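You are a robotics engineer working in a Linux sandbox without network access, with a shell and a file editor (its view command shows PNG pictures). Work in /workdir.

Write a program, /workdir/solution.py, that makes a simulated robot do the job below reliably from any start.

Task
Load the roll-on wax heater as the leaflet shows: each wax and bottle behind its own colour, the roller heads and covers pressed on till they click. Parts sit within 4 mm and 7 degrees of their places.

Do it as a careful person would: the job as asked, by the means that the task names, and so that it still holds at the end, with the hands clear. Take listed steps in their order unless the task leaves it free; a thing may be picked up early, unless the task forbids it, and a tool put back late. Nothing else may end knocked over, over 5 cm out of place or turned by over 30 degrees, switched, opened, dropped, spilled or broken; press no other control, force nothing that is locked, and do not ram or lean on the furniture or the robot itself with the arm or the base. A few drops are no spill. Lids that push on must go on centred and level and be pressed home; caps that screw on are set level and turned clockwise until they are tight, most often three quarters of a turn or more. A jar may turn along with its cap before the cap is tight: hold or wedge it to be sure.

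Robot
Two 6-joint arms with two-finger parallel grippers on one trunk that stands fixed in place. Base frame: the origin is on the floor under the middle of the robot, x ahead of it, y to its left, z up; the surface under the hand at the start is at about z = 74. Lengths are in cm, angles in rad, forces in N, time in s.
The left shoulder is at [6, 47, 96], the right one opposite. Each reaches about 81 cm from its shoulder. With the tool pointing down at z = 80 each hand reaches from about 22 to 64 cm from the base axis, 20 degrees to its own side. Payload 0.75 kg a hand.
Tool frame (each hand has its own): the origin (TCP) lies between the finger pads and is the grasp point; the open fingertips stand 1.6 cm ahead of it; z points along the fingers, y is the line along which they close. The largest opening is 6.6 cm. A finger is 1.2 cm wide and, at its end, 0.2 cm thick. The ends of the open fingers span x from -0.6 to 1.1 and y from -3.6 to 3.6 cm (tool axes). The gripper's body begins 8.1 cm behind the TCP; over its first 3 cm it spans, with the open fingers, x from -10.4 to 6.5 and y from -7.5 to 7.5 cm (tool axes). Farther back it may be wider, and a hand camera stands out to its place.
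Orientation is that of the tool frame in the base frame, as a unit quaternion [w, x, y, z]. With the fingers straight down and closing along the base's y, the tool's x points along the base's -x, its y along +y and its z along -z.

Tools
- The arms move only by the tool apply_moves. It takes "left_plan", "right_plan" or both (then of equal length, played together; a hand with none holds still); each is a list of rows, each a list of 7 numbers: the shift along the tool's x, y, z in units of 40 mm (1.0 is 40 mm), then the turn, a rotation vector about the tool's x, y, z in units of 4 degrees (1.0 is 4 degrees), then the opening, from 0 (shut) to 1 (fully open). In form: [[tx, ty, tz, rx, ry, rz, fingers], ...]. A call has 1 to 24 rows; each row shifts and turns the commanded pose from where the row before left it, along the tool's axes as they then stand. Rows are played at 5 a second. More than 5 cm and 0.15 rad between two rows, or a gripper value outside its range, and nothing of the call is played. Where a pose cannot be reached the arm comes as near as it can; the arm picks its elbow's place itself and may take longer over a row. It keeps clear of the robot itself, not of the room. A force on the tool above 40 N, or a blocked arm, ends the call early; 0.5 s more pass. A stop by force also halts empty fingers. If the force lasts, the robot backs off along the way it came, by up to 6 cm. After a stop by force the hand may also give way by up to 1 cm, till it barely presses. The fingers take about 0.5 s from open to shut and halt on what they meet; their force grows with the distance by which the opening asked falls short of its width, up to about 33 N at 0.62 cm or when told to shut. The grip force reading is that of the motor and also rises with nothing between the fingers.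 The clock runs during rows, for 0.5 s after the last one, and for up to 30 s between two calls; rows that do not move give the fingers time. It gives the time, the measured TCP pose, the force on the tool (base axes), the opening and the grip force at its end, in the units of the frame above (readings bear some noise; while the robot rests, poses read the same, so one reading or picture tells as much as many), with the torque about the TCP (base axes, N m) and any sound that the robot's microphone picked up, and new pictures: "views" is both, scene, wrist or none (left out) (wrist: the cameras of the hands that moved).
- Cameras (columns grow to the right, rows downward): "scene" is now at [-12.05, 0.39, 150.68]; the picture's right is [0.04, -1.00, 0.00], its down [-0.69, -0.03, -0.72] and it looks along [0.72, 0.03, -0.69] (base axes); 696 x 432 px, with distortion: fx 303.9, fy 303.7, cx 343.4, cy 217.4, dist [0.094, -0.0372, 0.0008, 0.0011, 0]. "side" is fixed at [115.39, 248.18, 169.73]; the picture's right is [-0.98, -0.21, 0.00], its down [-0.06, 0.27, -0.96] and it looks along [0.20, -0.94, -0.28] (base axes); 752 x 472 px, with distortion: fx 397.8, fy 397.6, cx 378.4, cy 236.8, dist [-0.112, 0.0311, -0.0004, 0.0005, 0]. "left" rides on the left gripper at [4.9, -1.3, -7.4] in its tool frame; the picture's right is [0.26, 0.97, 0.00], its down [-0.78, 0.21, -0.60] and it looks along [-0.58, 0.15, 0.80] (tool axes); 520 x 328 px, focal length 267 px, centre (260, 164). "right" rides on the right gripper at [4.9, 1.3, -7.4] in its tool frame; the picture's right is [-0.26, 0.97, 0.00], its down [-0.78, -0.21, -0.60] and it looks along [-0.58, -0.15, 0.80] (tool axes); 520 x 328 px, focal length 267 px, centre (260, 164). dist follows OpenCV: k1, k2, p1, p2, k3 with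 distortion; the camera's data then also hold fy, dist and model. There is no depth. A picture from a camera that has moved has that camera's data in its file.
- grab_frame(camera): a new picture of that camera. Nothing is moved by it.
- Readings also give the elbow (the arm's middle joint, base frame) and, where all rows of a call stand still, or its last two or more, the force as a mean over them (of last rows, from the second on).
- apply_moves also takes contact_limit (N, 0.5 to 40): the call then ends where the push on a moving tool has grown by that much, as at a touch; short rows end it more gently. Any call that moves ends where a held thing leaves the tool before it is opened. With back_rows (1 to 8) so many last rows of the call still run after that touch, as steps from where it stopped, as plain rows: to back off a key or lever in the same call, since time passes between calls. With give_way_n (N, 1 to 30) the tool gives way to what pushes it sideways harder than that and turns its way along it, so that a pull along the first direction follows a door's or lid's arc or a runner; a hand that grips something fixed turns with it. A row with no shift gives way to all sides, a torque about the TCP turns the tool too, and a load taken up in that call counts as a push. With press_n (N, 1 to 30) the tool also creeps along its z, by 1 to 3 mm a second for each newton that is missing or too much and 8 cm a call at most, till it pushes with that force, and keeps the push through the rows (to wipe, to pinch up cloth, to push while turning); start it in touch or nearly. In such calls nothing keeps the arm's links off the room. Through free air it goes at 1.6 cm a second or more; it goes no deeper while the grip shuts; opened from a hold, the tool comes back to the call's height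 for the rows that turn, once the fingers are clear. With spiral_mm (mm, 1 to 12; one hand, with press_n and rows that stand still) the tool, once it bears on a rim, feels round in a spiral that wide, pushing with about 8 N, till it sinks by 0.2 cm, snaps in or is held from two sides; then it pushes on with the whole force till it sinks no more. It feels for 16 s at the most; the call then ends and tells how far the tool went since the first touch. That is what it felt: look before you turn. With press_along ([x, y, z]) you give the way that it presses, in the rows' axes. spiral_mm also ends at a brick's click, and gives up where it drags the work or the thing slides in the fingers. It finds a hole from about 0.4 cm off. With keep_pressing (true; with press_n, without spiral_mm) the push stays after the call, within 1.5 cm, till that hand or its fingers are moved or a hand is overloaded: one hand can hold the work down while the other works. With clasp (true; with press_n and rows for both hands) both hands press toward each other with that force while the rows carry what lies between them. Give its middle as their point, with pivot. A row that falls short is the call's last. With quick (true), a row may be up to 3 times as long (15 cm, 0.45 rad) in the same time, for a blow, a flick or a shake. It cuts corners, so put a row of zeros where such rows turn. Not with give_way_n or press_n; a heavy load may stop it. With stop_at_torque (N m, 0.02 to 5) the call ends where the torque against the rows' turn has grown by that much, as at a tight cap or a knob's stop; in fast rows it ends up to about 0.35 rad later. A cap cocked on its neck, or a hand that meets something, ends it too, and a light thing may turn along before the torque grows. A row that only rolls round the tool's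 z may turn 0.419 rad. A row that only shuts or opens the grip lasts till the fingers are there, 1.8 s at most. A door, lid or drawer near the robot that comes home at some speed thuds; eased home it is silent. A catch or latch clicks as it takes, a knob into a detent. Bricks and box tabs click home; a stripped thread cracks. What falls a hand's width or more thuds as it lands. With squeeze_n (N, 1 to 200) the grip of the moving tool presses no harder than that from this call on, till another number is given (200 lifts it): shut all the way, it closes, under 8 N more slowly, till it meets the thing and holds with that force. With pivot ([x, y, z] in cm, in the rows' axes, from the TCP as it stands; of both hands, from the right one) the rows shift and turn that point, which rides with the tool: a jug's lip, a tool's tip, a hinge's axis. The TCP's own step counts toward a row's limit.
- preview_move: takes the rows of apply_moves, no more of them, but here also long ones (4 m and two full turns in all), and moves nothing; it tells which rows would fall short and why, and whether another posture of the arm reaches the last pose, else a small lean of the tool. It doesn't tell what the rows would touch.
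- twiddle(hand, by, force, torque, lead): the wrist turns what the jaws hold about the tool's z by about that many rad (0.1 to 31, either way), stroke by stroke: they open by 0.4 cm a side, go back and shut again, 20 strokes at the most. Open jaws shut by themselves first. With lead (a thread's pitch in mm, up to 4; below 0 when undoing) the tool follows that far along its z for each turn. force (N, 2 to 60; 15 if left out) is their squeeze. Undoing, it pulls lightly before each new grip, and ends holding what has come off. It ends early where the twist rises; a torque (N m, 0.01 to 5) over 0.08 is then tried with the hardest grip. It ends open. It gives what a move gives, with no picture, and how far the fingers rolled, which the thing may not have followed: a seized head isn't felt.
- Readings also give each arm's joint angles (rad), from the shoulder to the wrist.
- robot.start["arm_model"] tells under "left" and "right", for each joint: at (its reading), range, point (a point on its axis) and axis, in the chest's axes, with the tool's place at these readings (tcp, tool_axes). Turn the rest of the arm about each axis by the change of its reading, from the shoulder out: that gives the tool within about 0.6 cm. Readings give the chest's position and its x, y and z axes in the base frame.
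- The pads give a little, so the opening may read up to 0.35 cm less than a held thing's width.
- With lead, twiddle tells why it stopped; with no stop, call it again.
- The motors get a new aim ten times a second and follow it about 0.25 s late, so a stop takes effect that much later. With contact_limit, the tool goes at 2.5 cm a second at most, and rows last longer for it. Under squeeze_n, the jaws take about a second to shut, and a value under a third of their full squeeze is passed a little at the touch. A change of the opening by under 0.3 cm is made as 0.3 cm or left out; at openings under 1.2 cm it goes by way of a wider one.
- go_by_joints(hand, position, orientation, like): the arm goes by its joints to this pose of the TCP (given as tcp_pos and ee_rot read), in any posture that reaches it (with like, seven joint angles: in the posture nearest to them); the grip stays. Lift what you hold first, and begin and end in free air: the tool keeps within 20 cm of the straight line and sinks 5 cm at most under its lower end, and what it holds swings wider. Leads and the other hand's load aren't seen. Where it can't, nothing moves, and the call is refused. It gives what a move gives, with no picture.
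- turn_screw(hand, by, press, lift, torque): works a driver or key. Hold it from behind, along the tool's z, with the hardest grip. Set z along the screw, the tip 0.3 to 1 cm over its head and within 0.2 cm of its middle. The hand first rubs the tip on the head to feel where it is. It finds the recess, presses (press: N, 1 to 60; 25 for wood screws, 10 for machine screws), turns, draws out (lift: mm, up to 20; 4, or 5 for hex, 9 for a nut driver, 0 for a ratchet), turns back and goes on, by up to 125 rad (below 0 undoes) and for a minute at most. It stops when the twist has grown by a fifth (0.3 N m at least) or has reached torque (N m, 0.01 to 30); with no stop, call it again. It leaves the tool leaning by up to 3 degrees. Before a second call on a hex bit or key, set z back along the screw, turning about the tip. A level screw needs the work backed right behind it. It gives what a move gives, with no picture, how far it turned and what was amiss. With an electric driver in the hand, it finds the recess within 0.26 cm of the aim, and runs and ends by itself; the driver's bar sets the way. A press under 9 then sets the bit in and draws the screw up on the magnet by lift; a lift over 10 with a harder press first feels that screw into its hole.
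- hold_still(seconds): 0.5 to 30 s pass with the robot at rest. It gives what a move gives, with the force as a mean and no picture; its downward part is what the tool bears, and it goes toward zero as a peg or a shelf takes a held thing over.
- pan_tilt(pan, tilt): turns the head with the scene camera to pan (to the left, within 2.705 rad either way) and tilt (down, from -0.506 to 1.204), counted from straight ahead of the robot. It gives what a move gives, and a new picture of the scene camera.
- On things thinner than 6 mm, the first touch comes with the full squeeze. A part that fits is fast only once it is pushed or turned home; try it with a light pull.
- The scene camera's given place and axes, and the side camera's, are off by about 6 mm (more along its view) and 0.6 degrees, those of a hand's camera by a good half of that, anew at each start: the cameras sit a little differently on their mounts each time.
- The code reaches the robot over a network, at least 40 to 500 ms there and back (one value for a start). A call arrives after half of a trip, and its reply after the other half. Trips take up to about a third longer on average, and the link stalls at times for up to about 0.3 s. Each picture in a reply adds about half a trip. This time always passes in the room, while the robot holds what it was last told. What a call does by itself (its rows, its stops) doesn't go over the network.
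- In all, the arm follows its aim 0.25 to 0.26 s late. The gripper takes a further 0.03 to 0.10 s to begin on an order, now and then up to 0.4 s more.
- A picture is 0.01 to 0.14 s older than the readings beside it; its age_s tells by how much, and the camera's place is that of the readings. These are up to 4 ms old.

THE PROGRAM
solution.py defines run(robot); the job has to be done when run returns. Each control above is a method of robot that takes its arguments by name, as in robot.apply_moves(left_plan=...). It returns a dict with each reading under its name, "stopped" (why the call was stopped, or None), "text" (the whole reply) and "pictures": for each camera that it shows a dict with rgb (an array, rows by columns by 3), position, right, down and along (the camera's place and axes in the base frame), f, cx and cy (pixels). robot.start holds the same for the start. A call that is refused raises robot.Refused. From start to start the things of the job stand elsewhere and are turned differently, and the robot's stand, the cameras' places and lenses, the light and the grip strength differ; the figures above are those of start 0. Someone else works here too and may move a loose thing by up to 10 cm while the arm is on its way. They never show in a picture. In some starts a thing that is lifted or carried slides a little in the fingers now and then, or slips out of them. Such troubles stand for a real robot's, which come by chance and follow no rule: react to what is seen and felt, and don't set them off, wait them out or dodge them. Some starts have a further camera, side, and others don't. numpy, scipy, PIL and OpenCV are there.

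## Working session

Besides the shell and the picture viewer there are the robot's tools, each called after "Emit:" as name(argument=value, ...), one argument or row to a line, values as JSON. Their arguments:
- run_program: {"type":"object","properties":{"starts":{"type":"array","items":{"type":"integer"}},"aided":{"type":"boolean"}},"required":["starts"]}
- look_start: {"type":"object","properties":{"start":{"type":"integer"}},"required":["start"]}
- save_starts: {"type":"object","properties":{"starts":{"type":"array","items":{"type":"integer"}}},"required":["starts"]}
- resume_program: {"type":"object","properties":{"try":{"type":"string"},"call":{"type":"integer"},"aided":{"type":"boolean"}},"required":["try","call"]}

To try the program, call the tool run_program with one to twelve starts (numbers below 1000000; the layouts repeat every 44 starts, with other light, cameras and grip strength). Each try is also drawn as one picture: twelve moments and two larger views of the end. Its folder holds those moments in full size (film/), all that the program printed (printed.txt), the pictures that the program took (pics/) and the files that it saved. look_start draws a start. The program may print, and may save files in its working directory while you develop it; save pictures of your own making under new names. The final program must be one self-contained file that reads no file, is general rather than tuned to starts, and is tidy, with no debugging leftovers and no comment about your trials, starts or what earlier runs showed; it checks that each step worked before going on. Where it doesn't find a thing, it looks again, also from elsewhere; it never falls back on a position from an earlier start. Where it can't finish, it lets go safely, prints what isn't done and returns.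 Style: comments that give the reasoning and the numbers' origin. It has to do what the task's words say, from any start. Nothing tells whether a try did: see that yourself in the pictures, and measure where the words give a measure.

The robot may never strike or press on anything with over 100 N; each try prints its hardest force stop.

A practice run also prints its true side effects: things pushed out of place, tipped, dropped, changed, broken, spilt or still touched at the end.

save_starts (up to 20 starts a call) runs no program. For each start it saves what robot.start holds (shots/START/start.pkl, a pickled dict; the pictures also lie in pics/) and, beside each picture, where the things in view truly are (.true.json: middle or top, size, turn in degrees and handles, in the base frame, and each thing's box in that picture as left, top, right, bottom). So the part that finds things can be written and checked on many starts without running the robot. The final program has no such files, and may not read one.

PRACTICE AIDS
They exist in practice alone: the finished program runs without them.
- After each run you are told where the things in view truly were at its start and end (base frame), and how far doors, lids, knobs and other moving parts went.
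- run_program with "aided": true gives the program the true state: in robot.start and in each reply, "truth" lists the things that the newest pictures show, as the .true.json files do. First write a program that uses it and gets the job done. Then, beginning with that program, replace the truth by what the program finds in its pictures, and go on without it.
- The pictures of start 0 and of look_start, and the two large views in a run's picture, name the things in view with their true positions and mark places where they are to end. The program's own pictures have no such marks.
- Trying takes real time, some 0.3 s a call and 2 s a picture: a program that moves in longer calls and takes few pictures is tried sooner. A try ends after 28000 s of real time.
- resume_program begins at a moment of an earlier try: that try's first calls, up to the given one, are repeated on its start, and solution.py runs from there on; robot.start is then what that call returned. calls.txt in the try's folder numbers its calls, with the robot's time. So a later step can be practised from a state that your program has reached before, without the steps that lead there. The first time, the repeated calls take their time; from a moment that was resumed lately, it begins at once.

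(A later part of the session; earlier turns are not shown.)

Emit:
run_program(
  starts=[7,8,9,10],
  aided=true,
)

```text
start 7: the program ran to its end; ended at 2504 s after 691 calls; force stops 0; side effects: none; picture: runs/026_start7/film.png
truly, at the start (base frame, cm): wax heater dock middle [51.1, 8.6, 75.7], turned -165.0 degrees; wax hand piece middle [49.2, 41.2, 78.7], turned -91.0 degrees; honey wax cartridge middle [58.0, -34.0, 79.7], turned -85.0 degrees; wax hand piece middle [56.1, 41.6, 78.7], turned -88.0 degrees; rose wax cartridge middle [64.9, -34.0, 79.7], turned -89.0 degrees; wax hand piece middle [63.0, 42.0, 78.7], turned -85.0 degrees; aloe wax cartridge middle [51.1, -34.0, 79.7], turned -93.0 degrees; wax cleanser bottle middle [42.3, 41.1, 79.2], turned -97.0 degrees; wax oil bottle middle [44.2, -34.3, 79.2], turned -80.0 degrees; roller head middle [44.2, -23.3, 75.8], turned -95.0 degrees; heater cover middle [42.9, 30.2, 77.4], turned -83.0 degrees; roller head middle [51.1, -23.3, 75.8], turned -89.0 degrees; heater cover middle [49.8, 30.5, 77.4], turned -88.0 degrees; roller head middle [58.0, -23.3, 75.8], turned -83.0 degrees; heater cover middle [56.7, 30.9, 77.4], turned -93.0 degrees; wax tray middle [54.5, -28.5, 74.6], turned -90.0 degrees
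truly, at the end (base frame, cm): wax heater dock middle [27.6, -0.1, 75.7], turned -89.0 degrees; wax hand piece middle [28.2, 7.9, 79.6], turned 90.0 degrees; honey wax cartridge middle [45.6, -26.9, 75.8], turned -83.0 degrees; wax hand piece middle [28.4, -0.1, 79.6], turned 91.0 degrees; rose wax cartridge middle [45.6, -32.0, 77.2], turned 9.0 degrees; wax hand piece middle [28.5, -8.0, 79.6], turned 91.0 degrees; aloe wax cartridge middle [28.5, -8.1, 81.2], turned -89.0 degrees; wax cleanser bottle middle [28.1, 14.5, 80.2], turned 173.0 degrees; wax oil bottle middle [28.5, -14.7, 80.2], turned 62.0 degrees; roller head middle [28.6, -8.1, 87.1], turned 91.0 degrees; heater cover middle [28.5, -8.0, 86.2], turned -89.0 degrees; roller head middle [40.9, 4.4, 75.1], turned -1.0 degrees; heater cover middle [49.8, 30.5, 77.4], turned -88.0 degrees; roller head middle [58.0, -23.3, 75.8], turned -83.0 degrees; heater cover middle [56.7, 30.9, 77.4], turned -93.0 degrees; heater tray middle [52.9, 36.2, 74.6], turned -87.0 degrees
rose hand piece: injected drop
honey cartridge: injected drop
honey cartridge: a part is no longer where it was
honey cartridge: no such part is in sight and within reach
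rose cartridge: injected drop
rose cartridge: no such part is in sight and within reach
purple bottle: injected drop
purple bottle: the right hand has no free way
purple bottle: the right arm: out of reach
purple bottle: the left hand has no free way
honey cartridge: no such part is in sight and within reach
rose cartridge: no such part is in sight and within reach
not done: ['honey cartridge', 'rose cartridge', 'rose roller head', 'honey roller head', 'rose cover', 'honey cover']

start 8: the program ran to its end; ended at 1905 s after 598 calls; force stops 0; side effects: none; picture: runs/026_start8/film.png
truly, at the start (base frame, cm): wax heater dock middle [53.2, -0.3, 75.7], turned -132.0 degrees; wax hand piece middle [48.7, 36.0, 78.7], turned -88.0 degrees; honey wax cartridge middle [58.0, -39.0, 79.7], turned -85.0 degrees; wax hand piece middle [55.6, 36.7, 78.7], turned -85.0 degrees; rose wax cartridge middle [64.9, -39.0, 79.7], turned -89.0 degrees; wax hand piece middle [62.4, 37.5, 78.7], turned -82.0 degrees; aloe wax cartridge middle [51.1, -39.0, 79.7], turned -93.0 degrees; wax cleanser bottle middle [41.8, 35.5, 79.2], turned -94.0 degrees; wax oil bottle middle [44.2, -39.3, 79.2], turned -80.0 degrees; roller head middle [44.2, -28.3, 75.8], turned -95.0 degrees; heater cover middle [43.0, 24.6, 77.4], turned -80.0 degrees; roller head middle [51.1, -28.3, 75.8], turned -89.0 degrees; heater cover middle [49.9, 25.4, 77.4], turned -85.0 degrees; roller head middle [58.0, -28.3, 75.8], turned -83.0 degrees; heater cover middle [56.7, 26.1, 77.4], turned -90.0 degrees; heater tray middle [52.6, 31.2, 74.6], turned -84.0 degrees
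truly, at the end (base frame, cm): wax heater dock middle [27.3, -0.1, 75.7], turned -89.0 degrees; wax hand piece middle [27.9, 8.0, 79.6], turned -89.0 degrees; honey wax cartridge middle [28.0, 7.9, 81.2], turned -89.0 degrees; wax hand piece middle [28.3, -8.0, 79.6], turned 91.0 degrees; rose wax cartridge middle [59.9, -19.6, 77.3], turned 90.0 degrees; wax hand piece middle [28.1, 0.0, 79.6], turned -89.0 degrees; aloe wax cartridge middle [28.3, -8.1, 81.2], turned -89.0 degrees; wax cleanser bottle middle [27.9, 14.6, 80.2], turned -179.0 degrees; wax oil bottle middle [28.5, -14.6, 80.2], turned -31.0 degrees; roller head middle [28.0, 8.0, 87.1], turned -89.0 degrees; heater cover middle [27.9, 8.0, 86.2], turned 91.0 degrees; roller head middle [51.3, -29.5, 75.8], turned -86.0 degrees; heater cover middle [49.9, 24.6, 77.4], turned -83.0 degrees; roller head middle [28.3, -8.1, 87.1], turned 91.0 degrees; heater cover middle [28.3, -8.0, 86.2], turned -88.0 degrees; wax tray middle [54.5, -33.5, 74.6], turned -90.0 degrees
rose hand piece: injected drop
aloe hand piece: a part is no longer where it was
honey cartridge: injected drop
honey cartridge: the right hand has no free way
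honey cartridge: the right hand has no free way
honey cartridge: the right hand has no free way
honey cartridge: the right hand has no free way
honey cartridge: the right hand has no free way
honey cartridge: the right hand has no free way
rose cartridge: injected drop
rose cartridge: no such part is in sight and within reach
purple bottle: injected drop
purple bottle: the left hand has no free way
honey cartridge: the right hand has no free way
honey cartridge: the right hand has no free way
rose cartridge: no such part is in sight and within reach
not done: ['rose cartridge', 'rose roller head', 'rose cover']

start 9: the program ran to its end; ended at 1829 s after 559 calls; force stops 0; side effects: none; picture: runs/026_start9/film.png
truly, at the start (base frame, cm): wax heater dock middle [50.2, 3.1, 75.7], turned 155.0 degrees; wax hand piece middle [51.1, 41.7, 78.7], turned -94.0 degrees; honey wax cartridge middle [58.0, -34.0, 79.7], turned -85.0 degrees; wax hand piece middle [58.0, 41.7, 78.7], turned -91.0 degrees; rose wax cartridge middle [64.9, -34.0, 79.7], turned -89.0 degrees; wax hand piece middle [64.9, 41.7, 78.7], turned -88.0 degrees; aloe wax cartridge middle [51.1, -34.0, 79.7], turned -93.0 degrees; wax cleanser bottle middle [44.2, 42.0, 79.2], turned -100.0 degrees; wax oil bottle middle [44.2, -34.3, 79.2], turned -80.0 degrees; roller head middle [44.2, -23.3, 75.8], turned -95.0 degrees; heater cover middle [44.2, 31.0, 77.4], turned -86.0 degrees; roller head middle [51.1, -23.3, 75.8], turned -89.0 degrees; heater cover middle [51.1, 31.0, 77.4], turned -91.0 degrees; roller head middle [58.0, -23.3, 75.8], turned -83.0 degrees; heater cover middle [58.0, 31.0, 77.4], turned -96.0 degrees; heater tray middle [54.5, 36.5, 74.6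], turned -90.0 degrees
truly, at the end (base frame, cm): wax heater dock middle [27.4, 0.5, 75.7], turned -90.0 degrees; wax hand piece middle [28.2, -7.6, 79.6], turned -90.0 degrees; honey wax cartridge middle [28.2, 8.4, 81.2], turned 90.0 degrees; wax hand piece middle [28.3, 8.4, 79.6], turned 90.0 degrees; rose wax cartridge middle [28.2, 0.3, 81.2], turned -90.0 degrees; wax hand piece middle [28.2, 0.4, 79.6], turned -90.0 degrees; aloe wax cartridge middle [38.7, -28.1, 76.2], turned -100.0 degrees; wax cleanser bottle middle [28.3, 15.1, 80.2], turned -157.0 degrees; wax oil bottle middle [28.0, -14.1, 80.2], turned -149.0 degrees; roller head middle [34.7, -13.7, 75.4], turned -89.0 degrees; heater cover middle [28.2, 0.4, 86.2], turned -90.0 degrees; roller head middle [28.2, 0.4, 87.1], turned -91.0 degrees; heater cover middle [28.3, 8.4, 86.2], turned 91.0 degrees; roller head middle [28.1, 8.4, 87.1], turned -91.0 degrees; heater cover middle [58.0, 31.0, 77.4], turned -96.0 degrees; heater tray middle [54.5, 36.5, 74.6], turned -90.0 degrees
honey hand piece: injected drop
aloe cartridge: injected drop
aloe cartridge: the right arm: out of reach
aloe cartridge: the right arm: out of reach
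aloe cartridge: the right arm: out of reach
aloe cartridge: the right arm: out of reach
aloe cartridge: the right arm: out of reach
aloe cartridge: the right arm: out of reach
rose roller head: injected drop
honey cover: a part is no longer where it was
blue bottle: injected drop
aloe cartridge: the right arm: out of reach
aloe cartridge: the right arm: out of reach
aloe cartridge: the right arm: out of reach
aloe cartridge: the right arm: out of reach
aloe cartridge: the right arm: out of reach
aloe cartridge: the right arm: out of reach
aloe cartridge: the right arm: out of reach
not done: ['aloe cartridge', 'aloe roller head', 'aloe cover']

start 10: the program ran to its end; ended at 1561 s after 538 calls; force stops 0; side effects: none; picture: runs/026_start10/film.png
truly, at the start (base frame, cm): wax heater dock middle [54.3, 6.7, 75.7], turned -164.0 degrees; wax hand piece middle [52.8, 41.8, 78.7], turned -93.0 degrees; honey wax cartridge middle [63.0, -34.0, 79.7], turned -85.0 degrees; wax hand piece middle [59.7, 41.9, 78.7], turned -90.0 degrees; rose wax cartridge middle [69.9, -34.0, 79.7], turned -89.0 degrees; wax hand piece middle [66.6, 42.0, 78.7], turned -87.0 degrees; aloe wax cartridge middle [56.1, -34.0, 79.7], turned -93.0 degrees; wax cleanser bottle middle [45.9, 42.0, 79.2], turned -99.0 degrees; wax oil bottle middle [49.2, -34.3, 79.2], turned -80.0 degrees; roller head middle [49.2, -23.3, 75.8], turned -95.0 degrees; heater cover middle [46.1, 31.0, 77.4], turned -85.0 degrees; roller head middle [56.1, -23.3, 75.8], turned -89.0 degrees; heater cover middle [53.0, 31.1, 77.4], turned -90.0 degrees; roller head middle [63.0, -23.3, 75.8], turned -83.0 degrees; heater cover middle [59.9, 31.2, 77.4], turned -95.0 degrees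; heater tray middle [56.3, 36.7, 74.6], turned -89.0 degrees
truly, at the end (base frame, cm): wax heater dock middle [28.2, 0.7, 75.7], turned -90.0 degrees; wax hand piece middle [29.1, 8.6, 79.6], turned 90.0 degrees; honey wax cartridge middle [29.1, 8.6, 81.2], turned -90.0 degrees; wax hand piece middle [29.0, 0.6, 79.6], turned -90.0 degrees; rose wax cartridge middle [29.0, 0.6, 81.2], turned -90.0 degrees; wax hand piece middle [58.2, 20.8, 75.9], turned -84.0 degrees; aloe wax cartridge middle [56.1, -34.0, 79.7], turned -92.0 degrees; wax cleanser bottle middle [29.1, 15.3, 80.2], turned 176.0 degrees; wax oil bottle middle [29.0, -14.0, 80.2], turned -87.0 degrees; roller head middle [28.9, 0.7, 87.2], turned -89.0 degrees; heater cover middle [29.0, 0.6, 86.2], turned -90.0 degrees; roller head middle [29.1, 8.6, 87.1], turned 91.0 degrees; heater cover middle [46.7, 24.0, 78.0], turned -90.0 degrees; roller head middle [63.0, -23.3, 75.8], turned -83.0 degrees; heater cover middle [29.1, 8.6, 86.2], turned -89.0 degrees; heater tray middle [56.3, 36.7, 74.6], turned -89.0 degrees
the left arm: stopped in row 3 (left hand): the held thing left the tool
aloe hand piece: a part is no longer where it was
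aloe hand piece: injected drop
aloe hand piece: no such part is in sight and within reach
honey cartridge: a part is no longer where it was
honey cartridge: a part is no longer where it was
honey cartridge: a part is no longer where it was
honey cartridge: a part is no longer where it was
honey cartridge: a part is no longer where it was
honey cartridge: a part is no longer where it was
honey cartridge: a part is no longer where it was
rose cartridge: injected drop
blue bottle: the bottle does not sit as it should
aloe hand piece: no such part is in sight and within reach
honey roller head: injected drop
honey cover: injected drop
not done: ['aloe hand piece', 'aloe cartridge', 'aloe roller head', 'aloe cover']
```

```bash
cd /workdir; cat > tmp/w.sh <<'E'
#!/bin/bash
# events only
grep -v " miss \| v[123] \|confirm True\|seize plan \|dock \[\|survey\|no longer\|it sank" runs/$1/debug.txt | cut -c1-${W:-165} | awk '{k=$0; gsub(/[-0-9.]+/,"",k); if(k==p && k ~ /SEAT/){next}; p=k; print}'
E
chmod +x tmp/w.sh; tmp/w.sh 026_start7 | grep -v "None true.*tilt 0 " | head -60
```

```text
#39 SEAT honey hand piece t 136.4 cpu 38
#66 SEAT rose hand piece t 206.5 cpu 44
DROP rose hand piece [40.72 18.97 87.41] thud
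!!! rose hand piece: injected drop
  #79-81 inspect [46.12 25.67 78.38] lean 179 sc 0.67 -> [45.40 24.80 79.37] lean 9 sup 0.73 true [45.3, 25.0, 79.4] tilt 8 yaw -153.0
#106 SEAT aloe hand piece t 329.8 cpu 65
#131 SEAT aloe cartridge t 395.7 cpu 71
#161 SEAT honey cartridge t 472.1 cpu 77
DROP honey cartridge [44.68 -14.98 83.14] None
!!! honey cartridge: injected drop
  #172-174 inspect [45.66 -27.95 76.70] lean 90 sc 0.56 -> [45.33 -28.11 76.89] lean 90 sup 0.84 true [45.6, -28.1, 76.9] tilt 90 yaw -80.0
  #174 seize plan_move right [43.95 -23.17 75.79] lean 0 tool tilt 24 w 2.4/4.2 true [44.2, -23.2, 75.8] tilt 0 yaw -95.0
  #175 confirm False [('[51.09 -23.48 75.78]', False)]
  #180-182 inspect [53.88 -23.18 75.32] lean 111 sc 0.74 -> [54.28 -23.10 75.31] lean 112 sup 0.79 true [54.3, -23.0, 75.6] tilt 111 yaw -80.0
  #182 seize plan_move right [44.09 -23.75 75.79] lean 0 tool tilt 0 w 2.4/4.2 true [44.2, -23.2, 75.8] tilt 0 yaw -95.0
  #191 TROUBLE the right arm: stopped in row 6 (right hand): the force on the tool changed by as much as was asked 
  #193 set down [42.00 -9.15 75.40] lean 0
  #194-196 inspect [42.13 -8.89 75.60] lean 0 sc 0.58 -> [42.23 -9.23 75.52] lean 2 sup 0.84 true [42.0, -8.9, 75.4] tilt 0 yaw 89.0
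  #196 seize plan_move right [44.07 -34.33 79.07] lean 0 tool tilt 6 w 3.2/5.0 true [44.2, -34.3, 79.2] tilt 0 yaw -80.0
  #204 TROUBLE the right arm: stopped in row 6 (right hand): the force on the tool changed by as much as was asked 
  #206 set down [29.00 -29.00 78.72] lean 0
  #207-209 inspect [29.78 -29.03 78.91] lean 0 sc 0.72 -> [29.77 -29.16 78.63] lean 0 sup 0.83 true [29.7, -29.1, 78.8] tilt 0 yaw 13.0
  #209 seize plan_move right [54.47 -23.01 75.40] lean 112 tool tilt 12 w 5.0/6.6 true [54.3, -23.0, 75.6] tilt 111 yaw -80.0
  #220 TROUBLE the right arm: stopped in row 3 (right hand): the force on the tool changed by as much as was asked 
  #222 set down [42.00 3.85 75.11] lean 111
  #224-226 inspect [41.17 4.41 75.30] lean 111 sc 0.67 -> [41.20 4.30 75.19] lean 112 sup 0.80 true [40.9, 4.4, 75.1] tilt 111 yaw -1.0
!!! honey cartridge: no such part is in sight and within reach
#226 SEAT rose cartridge t 730.6 cpu 144
DROP rose cartridge [40.47 -11.53 84.56] None
!!! rose cartridge: injected drop
  #245-247 inspect [47.96 -33.50 75.40] lean 90 sc 0.69 -> None true [45.6, -32.0, 77.2] tilt 112 yaw 9.0
  #264-266 inspect [44.71 -33.54 75.38] lean 90 sc 0.70 -> None true [45.6, -32.0, 77.2] tilt 112 yaw 9.0
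  #267-269 inspect [46.09 -35.89 79.51] lean 1 sc 0.61 -> None true [45.6, -32.0, 77.2] tilt 112 yaw 9.0
  #299-301 inspect [46.36 -33.10 75.41] lean 90 sc 0.59 -> None true [45.6, -32.0, 77.2] tilt 112 yaw 9.0
  #319-321 inspect [43.36 -35.74 76.76] lean 89 sc 0.49 -> None true [45.6, -32.0, 77.2] tilt 112 yaw 9.0
  #355-357 inspect [47.85 -33.78 75.42] lean 90 sc 0.67 -> None true [45.6, -32.0, 77.2] tilt 112 yaw 9.0
  #371-373 inspect [42.96 -36.69 76.72] lean 90 sc 0.47 -> None true [45.6, -32.0, 77.2] tilt 112 yaw 9.0
  #380-382 inspect [46.26 -36.03 79.50] lean 1 sc 0.49 -> None true [45.6, -32.0, 77.2] tilt 112 yaw 9.0
  #392-394 inspect [43.44 -33.91 75.39] lean 90 sc 0.48 -> None true [45.6, -32.0, 77.2] tilt 112 yaw 9.0
  #423-425 inspect [43.43 -36.09 76.76] lean 89 sc 0.46 -> None true [45.6, -32.0, 77.2] tilt 112 yaw 9.0
!!! rose cartridge: no such part is in sight and within reach
#433 SEAT aloe roller head t 1578.3 cpu 363
#458 SEAT aloe cover t 1645.2 cpu 369
#496 SEAT blue bottle t 1758.6 cpu 381
#521 SEAT purple bottle t 1824.0 cpu 387
DROP purple bottle [30.15 -23.63 82.69] None
!!! purple bottle: injected drop
  #534-536 inspect [31.30 -33.72 75.67] lean 90 sc 0.73 -> [31.44 -34.06 75.61] lean 90 sup 0.85 true [31.3, -34.0, 75.6] tilt 90 yaw -130.0
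  #536 seize plan_move right [31.44 -34.06 75.61] lean 90 tool tilt 36 w 3.2/5.0 true [31.3, -34.0, 75.6] tilt 90 yaw -130.0
  #547 set down [42.00 -9.15 78.72] lean 0
  #549-551 inspect [42.21 -8.87 78.89] lean 1 sc 0.67 -> [42.14 -9.08 78.80] lean 1 sup 0.84 true [42.1, -8.9, 78.8] tilt 0 yaw -22.0
!!! purple bottle: the right hand has no free way
  #559 TROUBLE the right arm: out of reach 
!!! purple bottle: the right arm: out of reach
  #567 TROUBLE the right arm: stopped in row 5 (right hand): the force on the tool changed by as much as was asked 
  #569 set down [42.00 -9.15 78.72] lean 0
  #570-572 inspect [42.05 -8.45 78.89] lean 0 sc 0.69 -> [42.14 -8.59 78.83] lean 1 sup 0.83 true [42.2, -8.4, 78.8] tilt 0 yaw -164.0
!!! purple bottle: the left hand has no free way
#600 SEAT honey cartridge t 2107.1 cpu 463
!!! honey cartridge: no such part is in sight and within reach
```

```bash
cd /workdir && tmp/w.sh 026_start8 | awk '!s[substr($0,index($0,"seize"))]++' | head -36; echo; tmp/w.sh 026_start9 | head -24
```

```text
#37 SEAT honey hand piece t 133.8 cpu 41
#62 SEAT rose hand piece t 197.0 cpu 48
DROP rose hand piece [42.99 21.09 86.73] None
!!! rose hand piece: injected drop
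  #75-77 inspect [47.35 31.83 77.43] lean 90 sc 0.62 -> [47.18 31.95 77.69] lean 92 sup 0.70 true [47.3, 32.3, 77.6] tilt 90 yaw 122.0
#101 SEAT aloe hand piece t 314.3 cpu 69
  #101 seize plan_move left [47.42 35.08 77.55] lean 92 tool tilt 24 w 3.8/5.6 true [47.3, 32.3, 77.6] tilt 90 yaw 109.0
  #102 confirm False [('[47.42 35.08 77.55]', True)]
  #104-106 inspect [47.14 32.24 77.44] lean 90 sc 0.66 -> [47.19 32.36 77.49] lean 89 sup 0.76 true [47.3, 32.3, 77.6] tilt 90 yaw 109.0
  #106 seize plan_move left [47.19 32.36 77.49] lean 89 tool tilt 60 w 3.8/4.7 true [47.3, 32.3, 77.6] tilt 90 yaw 109.0
  #118 TROUBLE the left arm: stopped in row 6 (left hand): the force on the tool changed by as much as was asked 
  #120 set down [42.00 11.23 78.25] lean 0
  #121-123 inspect [42.33 10.79 78.47] lean 1 sc 0.66 -> [42.32 10.81 78.27] lean 0 sup 0.75 true [41.9, 11.1, 78.2] tilt 0 yaw 61.0
#150 SEAT aloe cartridge t 475.8 cpu 102
#181 SEAT honey cartridge t 547.3 cpu 110
DROP honey cartridge [39.05 -9.40 84.73] None
!!! honey cartridge: injected drop
  #192-194 inspect [34.05 -19.39 75.50] lean 90 sc 0.77 -> [33.99 -19.24 75.86] lean 90 sup 0.84 true [34.1, -19.2, 75.9] tilt 90 yaw -75.0
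  #194 seize plan_move right [33.99 -19.24 75.86] lean 90 tool tilt 51 w 5.0/6.6 true [34.1, -19.2, 75.9] tilt 90 yaw -75.0
!!! honey cartridge: the right hand has no free way
  #197 seize plan_move right [33.99 -19.24 75.86] lean 90 tool tilt 56 w 5.0/6.6 true [34.1, -19.2, 75.9] tilt 90 yaw -75.0
  #200 seize plan_move right [33.99 -19.24 75.86] lean 90 tool tilt 45 w 5.0/6.6 true [34.1, -19.2, 75.9] tilt 90 yaw -75.0
#209 SEAT rose cartridge t 703.8 cpu 185
DROP rose cartridge [42.35 -15.56 84.53] None
!!! rose cartridge: injected drop
  #223-225 inspect [60.61 -19.90 76.80] lean 89 sc 0.71 -> [60.26 -19.89 77.42] lean 81 sup 0.78 true [59.9, -19.6, 77.3] tilt 81 yaw 90.0
  #225 seize plan_move right [58.14 -28.30 75.82] lean 0 tool tilt 12 w 2.4/4.2 true [58.0, -28.3, 75.8] tilt 0 yaw -83.0
  #235 TROUBLE the right arm: stopped in row 7 (right hand): the force on the tool changed by as much as was asked 
  #237 set down [29.00 -29.00 75.40] lean 0
  #238-240 inspect [29.31 -28.01 75.59] lean 0 sc 0.48 -> [29.54 -28.06 75.09] lean 0 sup 0.80 true [29.5, -28.2, 75.4] tilt 0 yaw 91.0
!!! rose cartridge: no such part is in sight and within reach
#240 SEAT aloe roller head t 808.3 cpu 208
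#266 SEAT aloe cover t 870.5 cpu 214
#307 SEAT blue bottle t 980.0 cpu 229
#331 SEAT purple bottle t 1042.2 cpu 235
DROP purple bottle [36.52 -26.68 84.30] None

#40 SEAT honey hand piece t 148.4 cpu 43
DROP honey hand piece [40.41 26.10 84.62] None
!!! honey hand piece: injected drop
  #56-58 inspect [29.46 23.69 76.17] lean 90 sc 0.82 -> [29.83 23.55 75.71] lean 89 sup 0.75 true [29.9, 23.7, 75.9] tilt 90 yaw -11.0
#85 SEAT rose hand piece t 310.7 cpu 101
#111 SEAT aloe hand piece t 375.3 cpu 106
  #111 seize plan_move left [29.83 23.55 75.71] lean 89 tool tilt 6 w 6.1/6.6 true [29.9, 23.7, 75.9] tilt 90 yaw -11.0
  #124 set down [42.00 3.76 78.25] lean 0
  #126-128 inspect [44.00 3.78 78.40] lean 1 sc 0.70 -> [43.86 3.64 78.12] lean 0 sup 0.78 true [43.7, 3.8, 78.2] tilt 0 yaw -29.0
#152 SEAT aloe cartridge t 497.6 cpu 123
DROP aloe cartridge [39.74 -20.90 85.56] None
!!! aloe cartridge: injected drop
  #165-167 inspect [39.92 -28.42 75.41] lean 90 sc 0.81 -> [38.57 -28.04 76.15] lean 101 sup 0.81 true [38.7, -28.2, 76.2] tilt 101 yaw -100.0
  #167 seize plan_move right [38.57 -28.04 76.15] lean 101 tool tilt 42 w 5.0/6.6 true [38.7, -28.2, 76.2] tilt 101 yaw -100.0
  #170 TROUBLE the right arm: out of reach 
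!!! aloe cartridge: the right arm: out of reach
  #175 seize plan_move right [38.56 -27.79 76.14] lean 101 tool tilt 42 w 5.0/6.6 true [38.7, -28.2, 76.2] tilt 101 yaw -100.0
  #178 TROUBLE the right arm: out of reach 
!!! aloe cartridge: the right arm: out of reach
  #184 seize plan_move right [38.52 -28.15 76.12] lean 101 tool tilt 42 w 5.0/6.6 true [38.7, -28.2, 76.2] tilt 101 yaw -100.0
  #187 TROUBLE the right arm: out of reach 
!!! aloe cartridge: the right arm: out of reach
  #193 seize plan_move right [38.55 -27.87 76.10] lean 101 tool tilt 42 w 5.0/6.6 true [38.7, -28.2, 76.2] tilt 101 yaw -100.0
  #196 TROUBLE the right arm: out of reach 
```

```bash
cd /workdir; ls; cat build.sh; wc -l src/*; ls runs | tail -20
```

```text
__pycache__
build.sh
pics
runs
shots
solution.py
src
src_bak_1610
src_bak_1800
src_bak_2030
src_bak_2100
start0
tmp
#!/bin/bash
# usage: build.sh extra files...
cd /workdir; cat src/a_geom.py src/b_shapes.py src/b_parts.py src/c_view.py src/c_seek.py src/[d-j]_*.py "$@" > solution.py; python3 -m py_compile solution.py
    74 src/a_geom.py
   158 src/b_parts.py
   146 src/b_shapes.py
   150 src/c_seek.py
   345 src/c_view.py
   213 src/d_arm.py
    60 src/e_eye.py
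   131 src/f_table.py
   164 src/g_survey.py
   113 src/h_dock.py
   257 src/h_take.py
   237 src/i_load.py
    89 src/j_job.py
  2137 total
018_start9
019_start14
019_start15
019_start16
019_start17
019_start18
019_start19
020_start5
021_start2
021_start3
021_start4
021_start6
022_start4
023_start4
024_start4
025_start4
026_start10
026_start7
026_start8
026_start9
```

```bash
cd /workdir; cat src/h_take.py
```

```text
class Grip:
    """How a hand is to take a part: the tool's pose in the part's frame, and the part's width there.

    The fingers open by `spare` a side. `hold` is the part's pose in the tool once they have shut."""

    def __init__(self, hand, tool, width, spare=0.9, hold=None):
        self.hand, self.tool, self.width = hand, tool, width
        self.opening, self.hold = min(width + 2 * spare, WIDEST), hold or tool.inverse()

    def like(self, other):
        """Whether the two close along the same line of the part, the same way round."""
        return other is None or self.hold.R[1] @ other.hold.R[1] > 0.99


class Taker(Docker):
    """Picks parts up, and stands those on the table that cannot go to their seats as they are."""
    TILTS = (0, -10, 10, -18, 18, -25, 25, -32, 32)

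    def setting(self, hand, seat, hold, spare=12):
        """How to turn a part that is held like this on its seat: (cost, its pose there), or None.

        The readings' error in that posture may not be known yet, hence the `spare` degrees."""
        place, options = self.place_of(seat), []
        for yaw in seat.kind.yaws:
            pose = place * standing(0, 0, 0, yaw)
            tool = pose * hold.inverse()
            if all(hand.reaches(tool.shifted(height * EZ), spare) for height in (0, max(seat.kind.entry + 3, seat.kind.over + 2))):
                beside = [body for body in self.loaded if not (seat.below and body is seat.below.part)]
                room = gap(hand.bodies(tool, seat.kind.opening)[:2], [*beside, self.PLINTH], 2.0)
                if room > 0.5:
                    # The gripper's long side is best turned away from the other hand, which watches.
                    options.append((8 * (2 - room) + 2 * abs(hand.joints(tool)[5]) + 2 * hand.side * tool.R[1, 0], pose))
        return min(options, key=lambda o: o[0], default=None)

    def elbow_room(self, part, grip):
        """How far, up to 1 cm, the hand stays from other things as it comes in for this grip."""
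        tool = part.pose * grip.tool
        return min(gap(grip.hand.bodies(tool.shifted(-back * tool.R[:, 2]), grip.opening),
                       [*self.things(part), self.PLINTH], 1.0) for back in (0, 3))

    def plan(self, seat, part, before=None):
        """The plainest grip in which a hand can bring a standing part to the seat, or None.

        A tilt about the line of closing brings the wrist nearer at no cost. A tip across that
        line tips the part as the fingers shut, so it is kept for what is out of reach otherwise."""
        kind, options, best = seat.kind, [], (np.inf, None)
        tips = [0] if kind.shape.round else [0, -6, 6, -12, 12, -17, 17, -22, 22, -27, 27]
        for hand, yaw, tilt, tip in itertools.product([before.hand] if before else self.hands, kind.yaws, self.TILTS, tips):
            grip = Grip(hand, kind.grip(yaw, tilt, tip), kind.thickness, hold=kind.grip(yaw, tilt).inverse())
            tool = part.pose * grip.tool
            if part.pose.lean < 12 and grip.like(before) and hand.reaches(tool, 5):
                options.append((abs(tilt) + 1.5 * abs(tip) + 2 * abs(hand.joints(tool)[5]), grip))
        for cost, grip in sorted(options, key=lambda o: o[0]):
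            if cost > best[0]:
                break
            room = self.elbow_room(part, grip)
            setting = room > 0.3 and self.setting(grip.hand, seat, grip.hold)
            if setting and cost + setting[0] + 30 * (1 - room) < best[0]:
                best = (cost + setting[0] + 30 * (1 - room), grip)
        return best[1]

    @staticmethod
    def turns_left(shape, R):
        """How many quarter turns about a line of closing a part in this attitude is from standing."""
        if abs(R[2, 2]) > 0.7:
            return 0 if R[2, 2] > 0 else 2
        return 1 if shape.size[np.argmin(np.abs(R[2, :2]))] < WIDEST - 0.5 else 1.6

    def headroom(self, tool):
        """How far the gripper's body, which begins 8.1 cm behind the TCP, is above the trays' rims."""
        points = gripper_shape(WIDEST).hull
        return tool.carry(points[points[:, 2] < -8])[:, 2].min() - self.RIMS

    def benches(self, hand):
        """Bare table: in the 40 cm wide aisle that the dock came from, and nearer than the trays."""
        return [np.array([x, y, TABLE]) for x, y in (
            (42, self.aisle + 13 * hand.side), (42, self.aisle), (29, 29 * hand.side), (29, 39 * hand.side))]

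    def awkwardness(self, part, pose):
        """What it would cost to stand a part up from this pose, coming from over its top end.

        The gripper can lean 36 degrees with its long side down, and 57 with its camera down."""
        if pose.lean < 45:
            return 0
        heading, cost = turn(EZ, np.degrees(np.arctan2(*pose.R[1::-1, 2]))), 0
        for R in (turn(EY, 36) @ DOWN, turn(EY, 57) @ turn(EZ, 180) @ DOWN):
            tool = Pose(Body(part.shape, pose).middle, heading @ R)
            cost += min([2 * max(20 - hand.leeway(tool), 0) for hand in self.hands if hand.reaches(tool, 4)
                         and gap(hand.bodies(tool, WIDEST)[:2], self.things(part), 2) == 2], default=60)
        return cost

    def landing(self, hand, part, hold):
        """Where to put down a part that is held like this: (cost, its pose there), or None.

        A squat part need not be turned all the way: from 28 degrees it falls upright by itself."""
        shape, options, best = part.shape, [], (np.inf, None)
        leaning = [turn(EX, lean) for lean in (-28, 28) if shape.size[2] < 1.3 * shape.size[1]]
        for R in (R @ turn(EZ, end) for R in shape.rests + leaning for end in range(0, 360, 90 if shape.round else 180)):
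            tool = shape.resting(R, self.HOME.p) * hold.inverse()
            tilt, headroom = 180 - tool.lean, self.headroom(tool)
            if abs(tool.R[2, 1]) > 0.26 or tilt > 92 or headroom < 0.3:
                continue
            cost = 150 * self.turns_left(shape, R) + 30 * (0.7 < R[2, 2] < 0.99) + tilt ** 2 / 200 + 10 * max(2 - headroom, 0)
            for (rank, bench), yaw in itertools.product(enumerate(self.benches(hand)), range(0, 360, 30)):
                pose = shape.resting(turn(EZ, yaw) @ R, bench)
                leeway = min(hand.leeway((pose * hold.inverse()).shifted(height * EZ)) for height in (0, 6))
                if leeway > 3:
                    options.append((cost + 4 * rank + 2 * max(20 - leeway, 0), pose))
        for cost, pose in sorted(options, key=lambda o: o[0]):
            if cost >= best[0]:
                break
            cost += self.awkwardness(part, pose)
            if cost < best[0] and gap([Body(shape, pose)], self.things(part), 3.5) == 3.5 \
                    and gap(hand.bodies(pose * hold.inverse(), WIDEST)[:2], [*self.things(part), self.PLINTH], 2) == 2:
                best = (cost, pose)
        return best[1] and best

    @staticmethod
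    def grasps(part, axis, R):
        """Where a tool that is turned like this in a part's frame can shut along one of its axes:
        (cost, width, TCP). Among close neighbours it comes less far down, or takes it near an end."""
        shape = part.shape
        length, shoulder = shape.size[0], shape.blocks[0, 5]
        if shape.size[axis] > WIDEST - 0.6:
            # A hand piece is too long for the fingers, but the collar on its shoulders is not.
            # Their last 1.4 cm come down beside it, up against the shoulders.
            lead = min(R[2] @ corner for z in (1.7, 0.3) for corner in finger_corners(0, 1, z))
            point = (0, 0.5 * part.pose.R[2, 1] - R[1] @ (0.35, 0, 1.7), shoulder - lead)
            return [(40 + 40 * max(R[2, 2], -0.4), (length + 5.8) / 2, point)] if not shape.clear and R[2, 2] < 0.15 else []
        points = [(0, (0, 0, shoulder / 2)), (2, (0, 0, 0.8 * shoulder)), (12, (0, 0, shoulder - 0.4))]
        if part.pose.lean < 30 and not shape.round:
            points += [(cost + 10, (x, 0, z)) for cost, (_, _, z) in points for x in (0.9 - length / 2, length / 2 - 0.9)]
        return [(cost, shape.size[axis], np.where(np.arange(3) == axis, shape.size[2] / 2 * EZ, point) - R @ (0.35, 0, 1.1))
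                for cost, point in points]

    def plan_move(self, part, before=None):
        """The grip that brings a part to a bench nearest to standing, however it lies; or None."""
        shape, options, tried, best = part.shape, [], set(), (np.inf, None)
        for axis, sign, tilt in itertools.product(range(2 + shape.clear), (1, -1), range(-60, 61, 6)):
            closing = sign * part.pose.R[:, axis]
            if abs(closing[2]) > 0.5:
                continue
            ahead = turn(closing, tilt) @ unit(closing * closing[2] - EZ)
            R = np.c_[np.cross(closing, ahead), closing, ahead]
            for cost, width, point in self.grasps(part, axis, part.pose.R.T @ R):
                tool = Pose(part.pose.carry(point), R)
                tool = tool.shifted(max(TABLE + 0.5 - (tool.p + fingertip(R, width + 1))[2], 0) * EZ)
                for hand, spare in itertools.product([before.hand] if before else self.hands, (0.9, 0.45)):
                    grip = Grip(hand, part.pose.inverse() * tool, width, spare)
                    if grip.like(before) and all(hand.reaches(tool.shifted(-back * ahead), 1 if before else 4) for back in (0, 5)):
                        options.append((cost + tilt ** 2 / 170 + 50 * (width + 1.6 - grip.opening), grip))
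        for cost, grip in sorted(options, key=lambda o: o[0]):
            # No single turn gains more than a quarter.
            if cost + 150 * np.ceil(max(self.turns_left(shape, part.pose.R) - 1, 0)) > best[0]:
                break
            # Of the grips that differ only in where they take hold, the plainest that has room will do.
            key = (grip.hand, *grip.tool.R.round(2).flat)
            room = key not in tried and self.headroom(part.pose * grip.tool) > 0.3 and self.elbow_room(part, grip)
            if room > 0.1:
                tried.add(key)
                landing = self.landing(grip.hand, part, grip.hold)
                if landing and cost + landing[0] + 30 * (1 - room) < best[0]:
                    best = (cost + landing[0] + 30 * (1 - room), grip)
        return best[1]

    def seize(self, part, grip, plan):
        """Picks a part up and gives the hand. `plan` renews the grip for what its camera shows."""
        hand, tool = grip.hand, part.pose * grip.tool

        def back(top):
            return (top - (tool.p + fingertip(tool.R))[2]) / abs(tool.R[2, 2]) * -tool.R[:, 2]

        # The first look is from above all loose things, in case one of them has been moved.
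        way = back(max(TRAY + 13, part.corners[:, 2].max() + 2.5))
        above = hand.pulled_in(tool.shifted(way * min(1, 14 / np.linalg.norm(way))))
        if gap(hand.bodies(tool), self.other(hand).bodies(), 8) < 8:
            self.park(self.other(hand))
        hand.fingers = 1
        self.confirm(hand, self.travel(hand, self.raised(hand, above, 2.5), views="wrist"), part)
        for attempt in range(5):
            grip = plan(grip)
            if grip is None:
                raise Trouble("the part is out of reach or hemmed in")
            # The next ones are from where the fingertips are 1 cm above its top.
            tool = part.pose * grip.tool
            way = back(part.corners[:, 2].max() + 1)
            self.confirm(hand, hand.settle(tool.shifted(way), tool.R[:, 2], views="wrist"), part)
            tool = part.pose * grip.tool
            miss = tool.shifted(way).twist_from(hand.pose)
            if np.linalg.norm(miss[3:]) < min(0.7, 0.2 + (grip.opening - grip.width) / 3 + 0.1 * attempt) \
                    and np.linalg.norm(miss[:3]) < np.radians(3 + attempt) and hand.reaches(tool, -2):
                break
        else:
            raise Trouble("the hand did not come to rest over the part")
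        hand.fingers, hand.across, hand.hold = grip.opening / WIDEST, grip.width, grip.hold
        # Near the table a fingertip may come down on a tray's rim; it is then deep enough.
        if hand.meets(tool.shifted(0.7 * way), tool, stride=1.0, contact_limit=14) and hand.pose.p[2] > tool.p[2] + 0.9:
            raise Trouble("the fingers met something on their way down")
        tip = abs((grip.hold * grip.tool).R[2, 1])
        if tip > 0.01:
            # Shutting lightly, the hand follows the part's top as it tips about its foot.
            hand.fingers = 0
            foot = part.pose.p + (grip.width / 2 * tip + 0.1) * EZ
            hand.go(Pose(foot - tool.R @ hand.hold.p, tool.R), stride=0.5, squeeze_n=4)
        hand.grip(0, squeeze_n=200)
        if not hand.grips:
            part.astray = True
            raise Trouble(f"the fingers missed the part (opening {hand.width:.1f} cm)")
        self.loose.remove(part)
        hand.held = part
        hand.go(self.raised(hand, hand.pose, 2.5), stride=1.5)
        self.check_grip(hand)
        return hand

    def check_grip(self, hand):
        if not hand.grips:
            raise Trouble(f"the part has left the fingers (opening {hand.width:.1f} cm)")

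    def set_down(self, hand):
        """Puts the held part on a bench, upright if the grip allows; it is then to be looked at anew."""
        part = hand.held
        landing = self.landing(hand, part, hand.hold)
        if landing is None:
            raise Trouble("there is no place to put the part down")

        def tool(height):
            return landing[1].shifted(height * EZ) * hand.hold.inverse()

        self.park(self.other(hand))
        self.travel(hand, self.raised(hand, tool(0), 2.5))
        self.check_grip(hand)
        hand.settle(tool(1.5), -EZ)
        hand.meets(tool(-0.6), stride=0.5, contact_limit=8)
        hand.grip(WIDEST)
        hand.held, part.pose, part.astray = None, landing[1], True
        self.loose.append(part)
        hand.go(self.raised(hand, hand.pulled_in(hand.pose.shifted(-3 * hand.pose.R[:, 2] + EZ)), 2.5), stride=1.0)

    def take(self, seat):
        """Picks up a part for this seat and gives the hand, or None if none is to be had.

        A part that has fallen or is hemmed in, or else a neighbour of it, is first moved to a bench."""
        for _ in range(6):
            self.find_strays(seat.kind.shape)
            parts = sorted((body for body in self.loose if body.shape is seat.kind.shape), key=lambda b: b.pose.p[0])
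            for part in parts:
                grip = self.plan(seat, part)
                if grip:
                    return self.seize(part, grip, partial(self.plan, seat, part))
            neighbours = [body for body in self.loose if body not in parts and gap([body], parts, 3) < 3]
            part, grip = next(((body, grip) for body in parts + neighbours for grip in [self.plan_move(body)] if grip), (0, 0))
            if not grip:
                return None
            self.set_down(self.seize(part, grip, partial(self.plan_move, part)))
        return None
```

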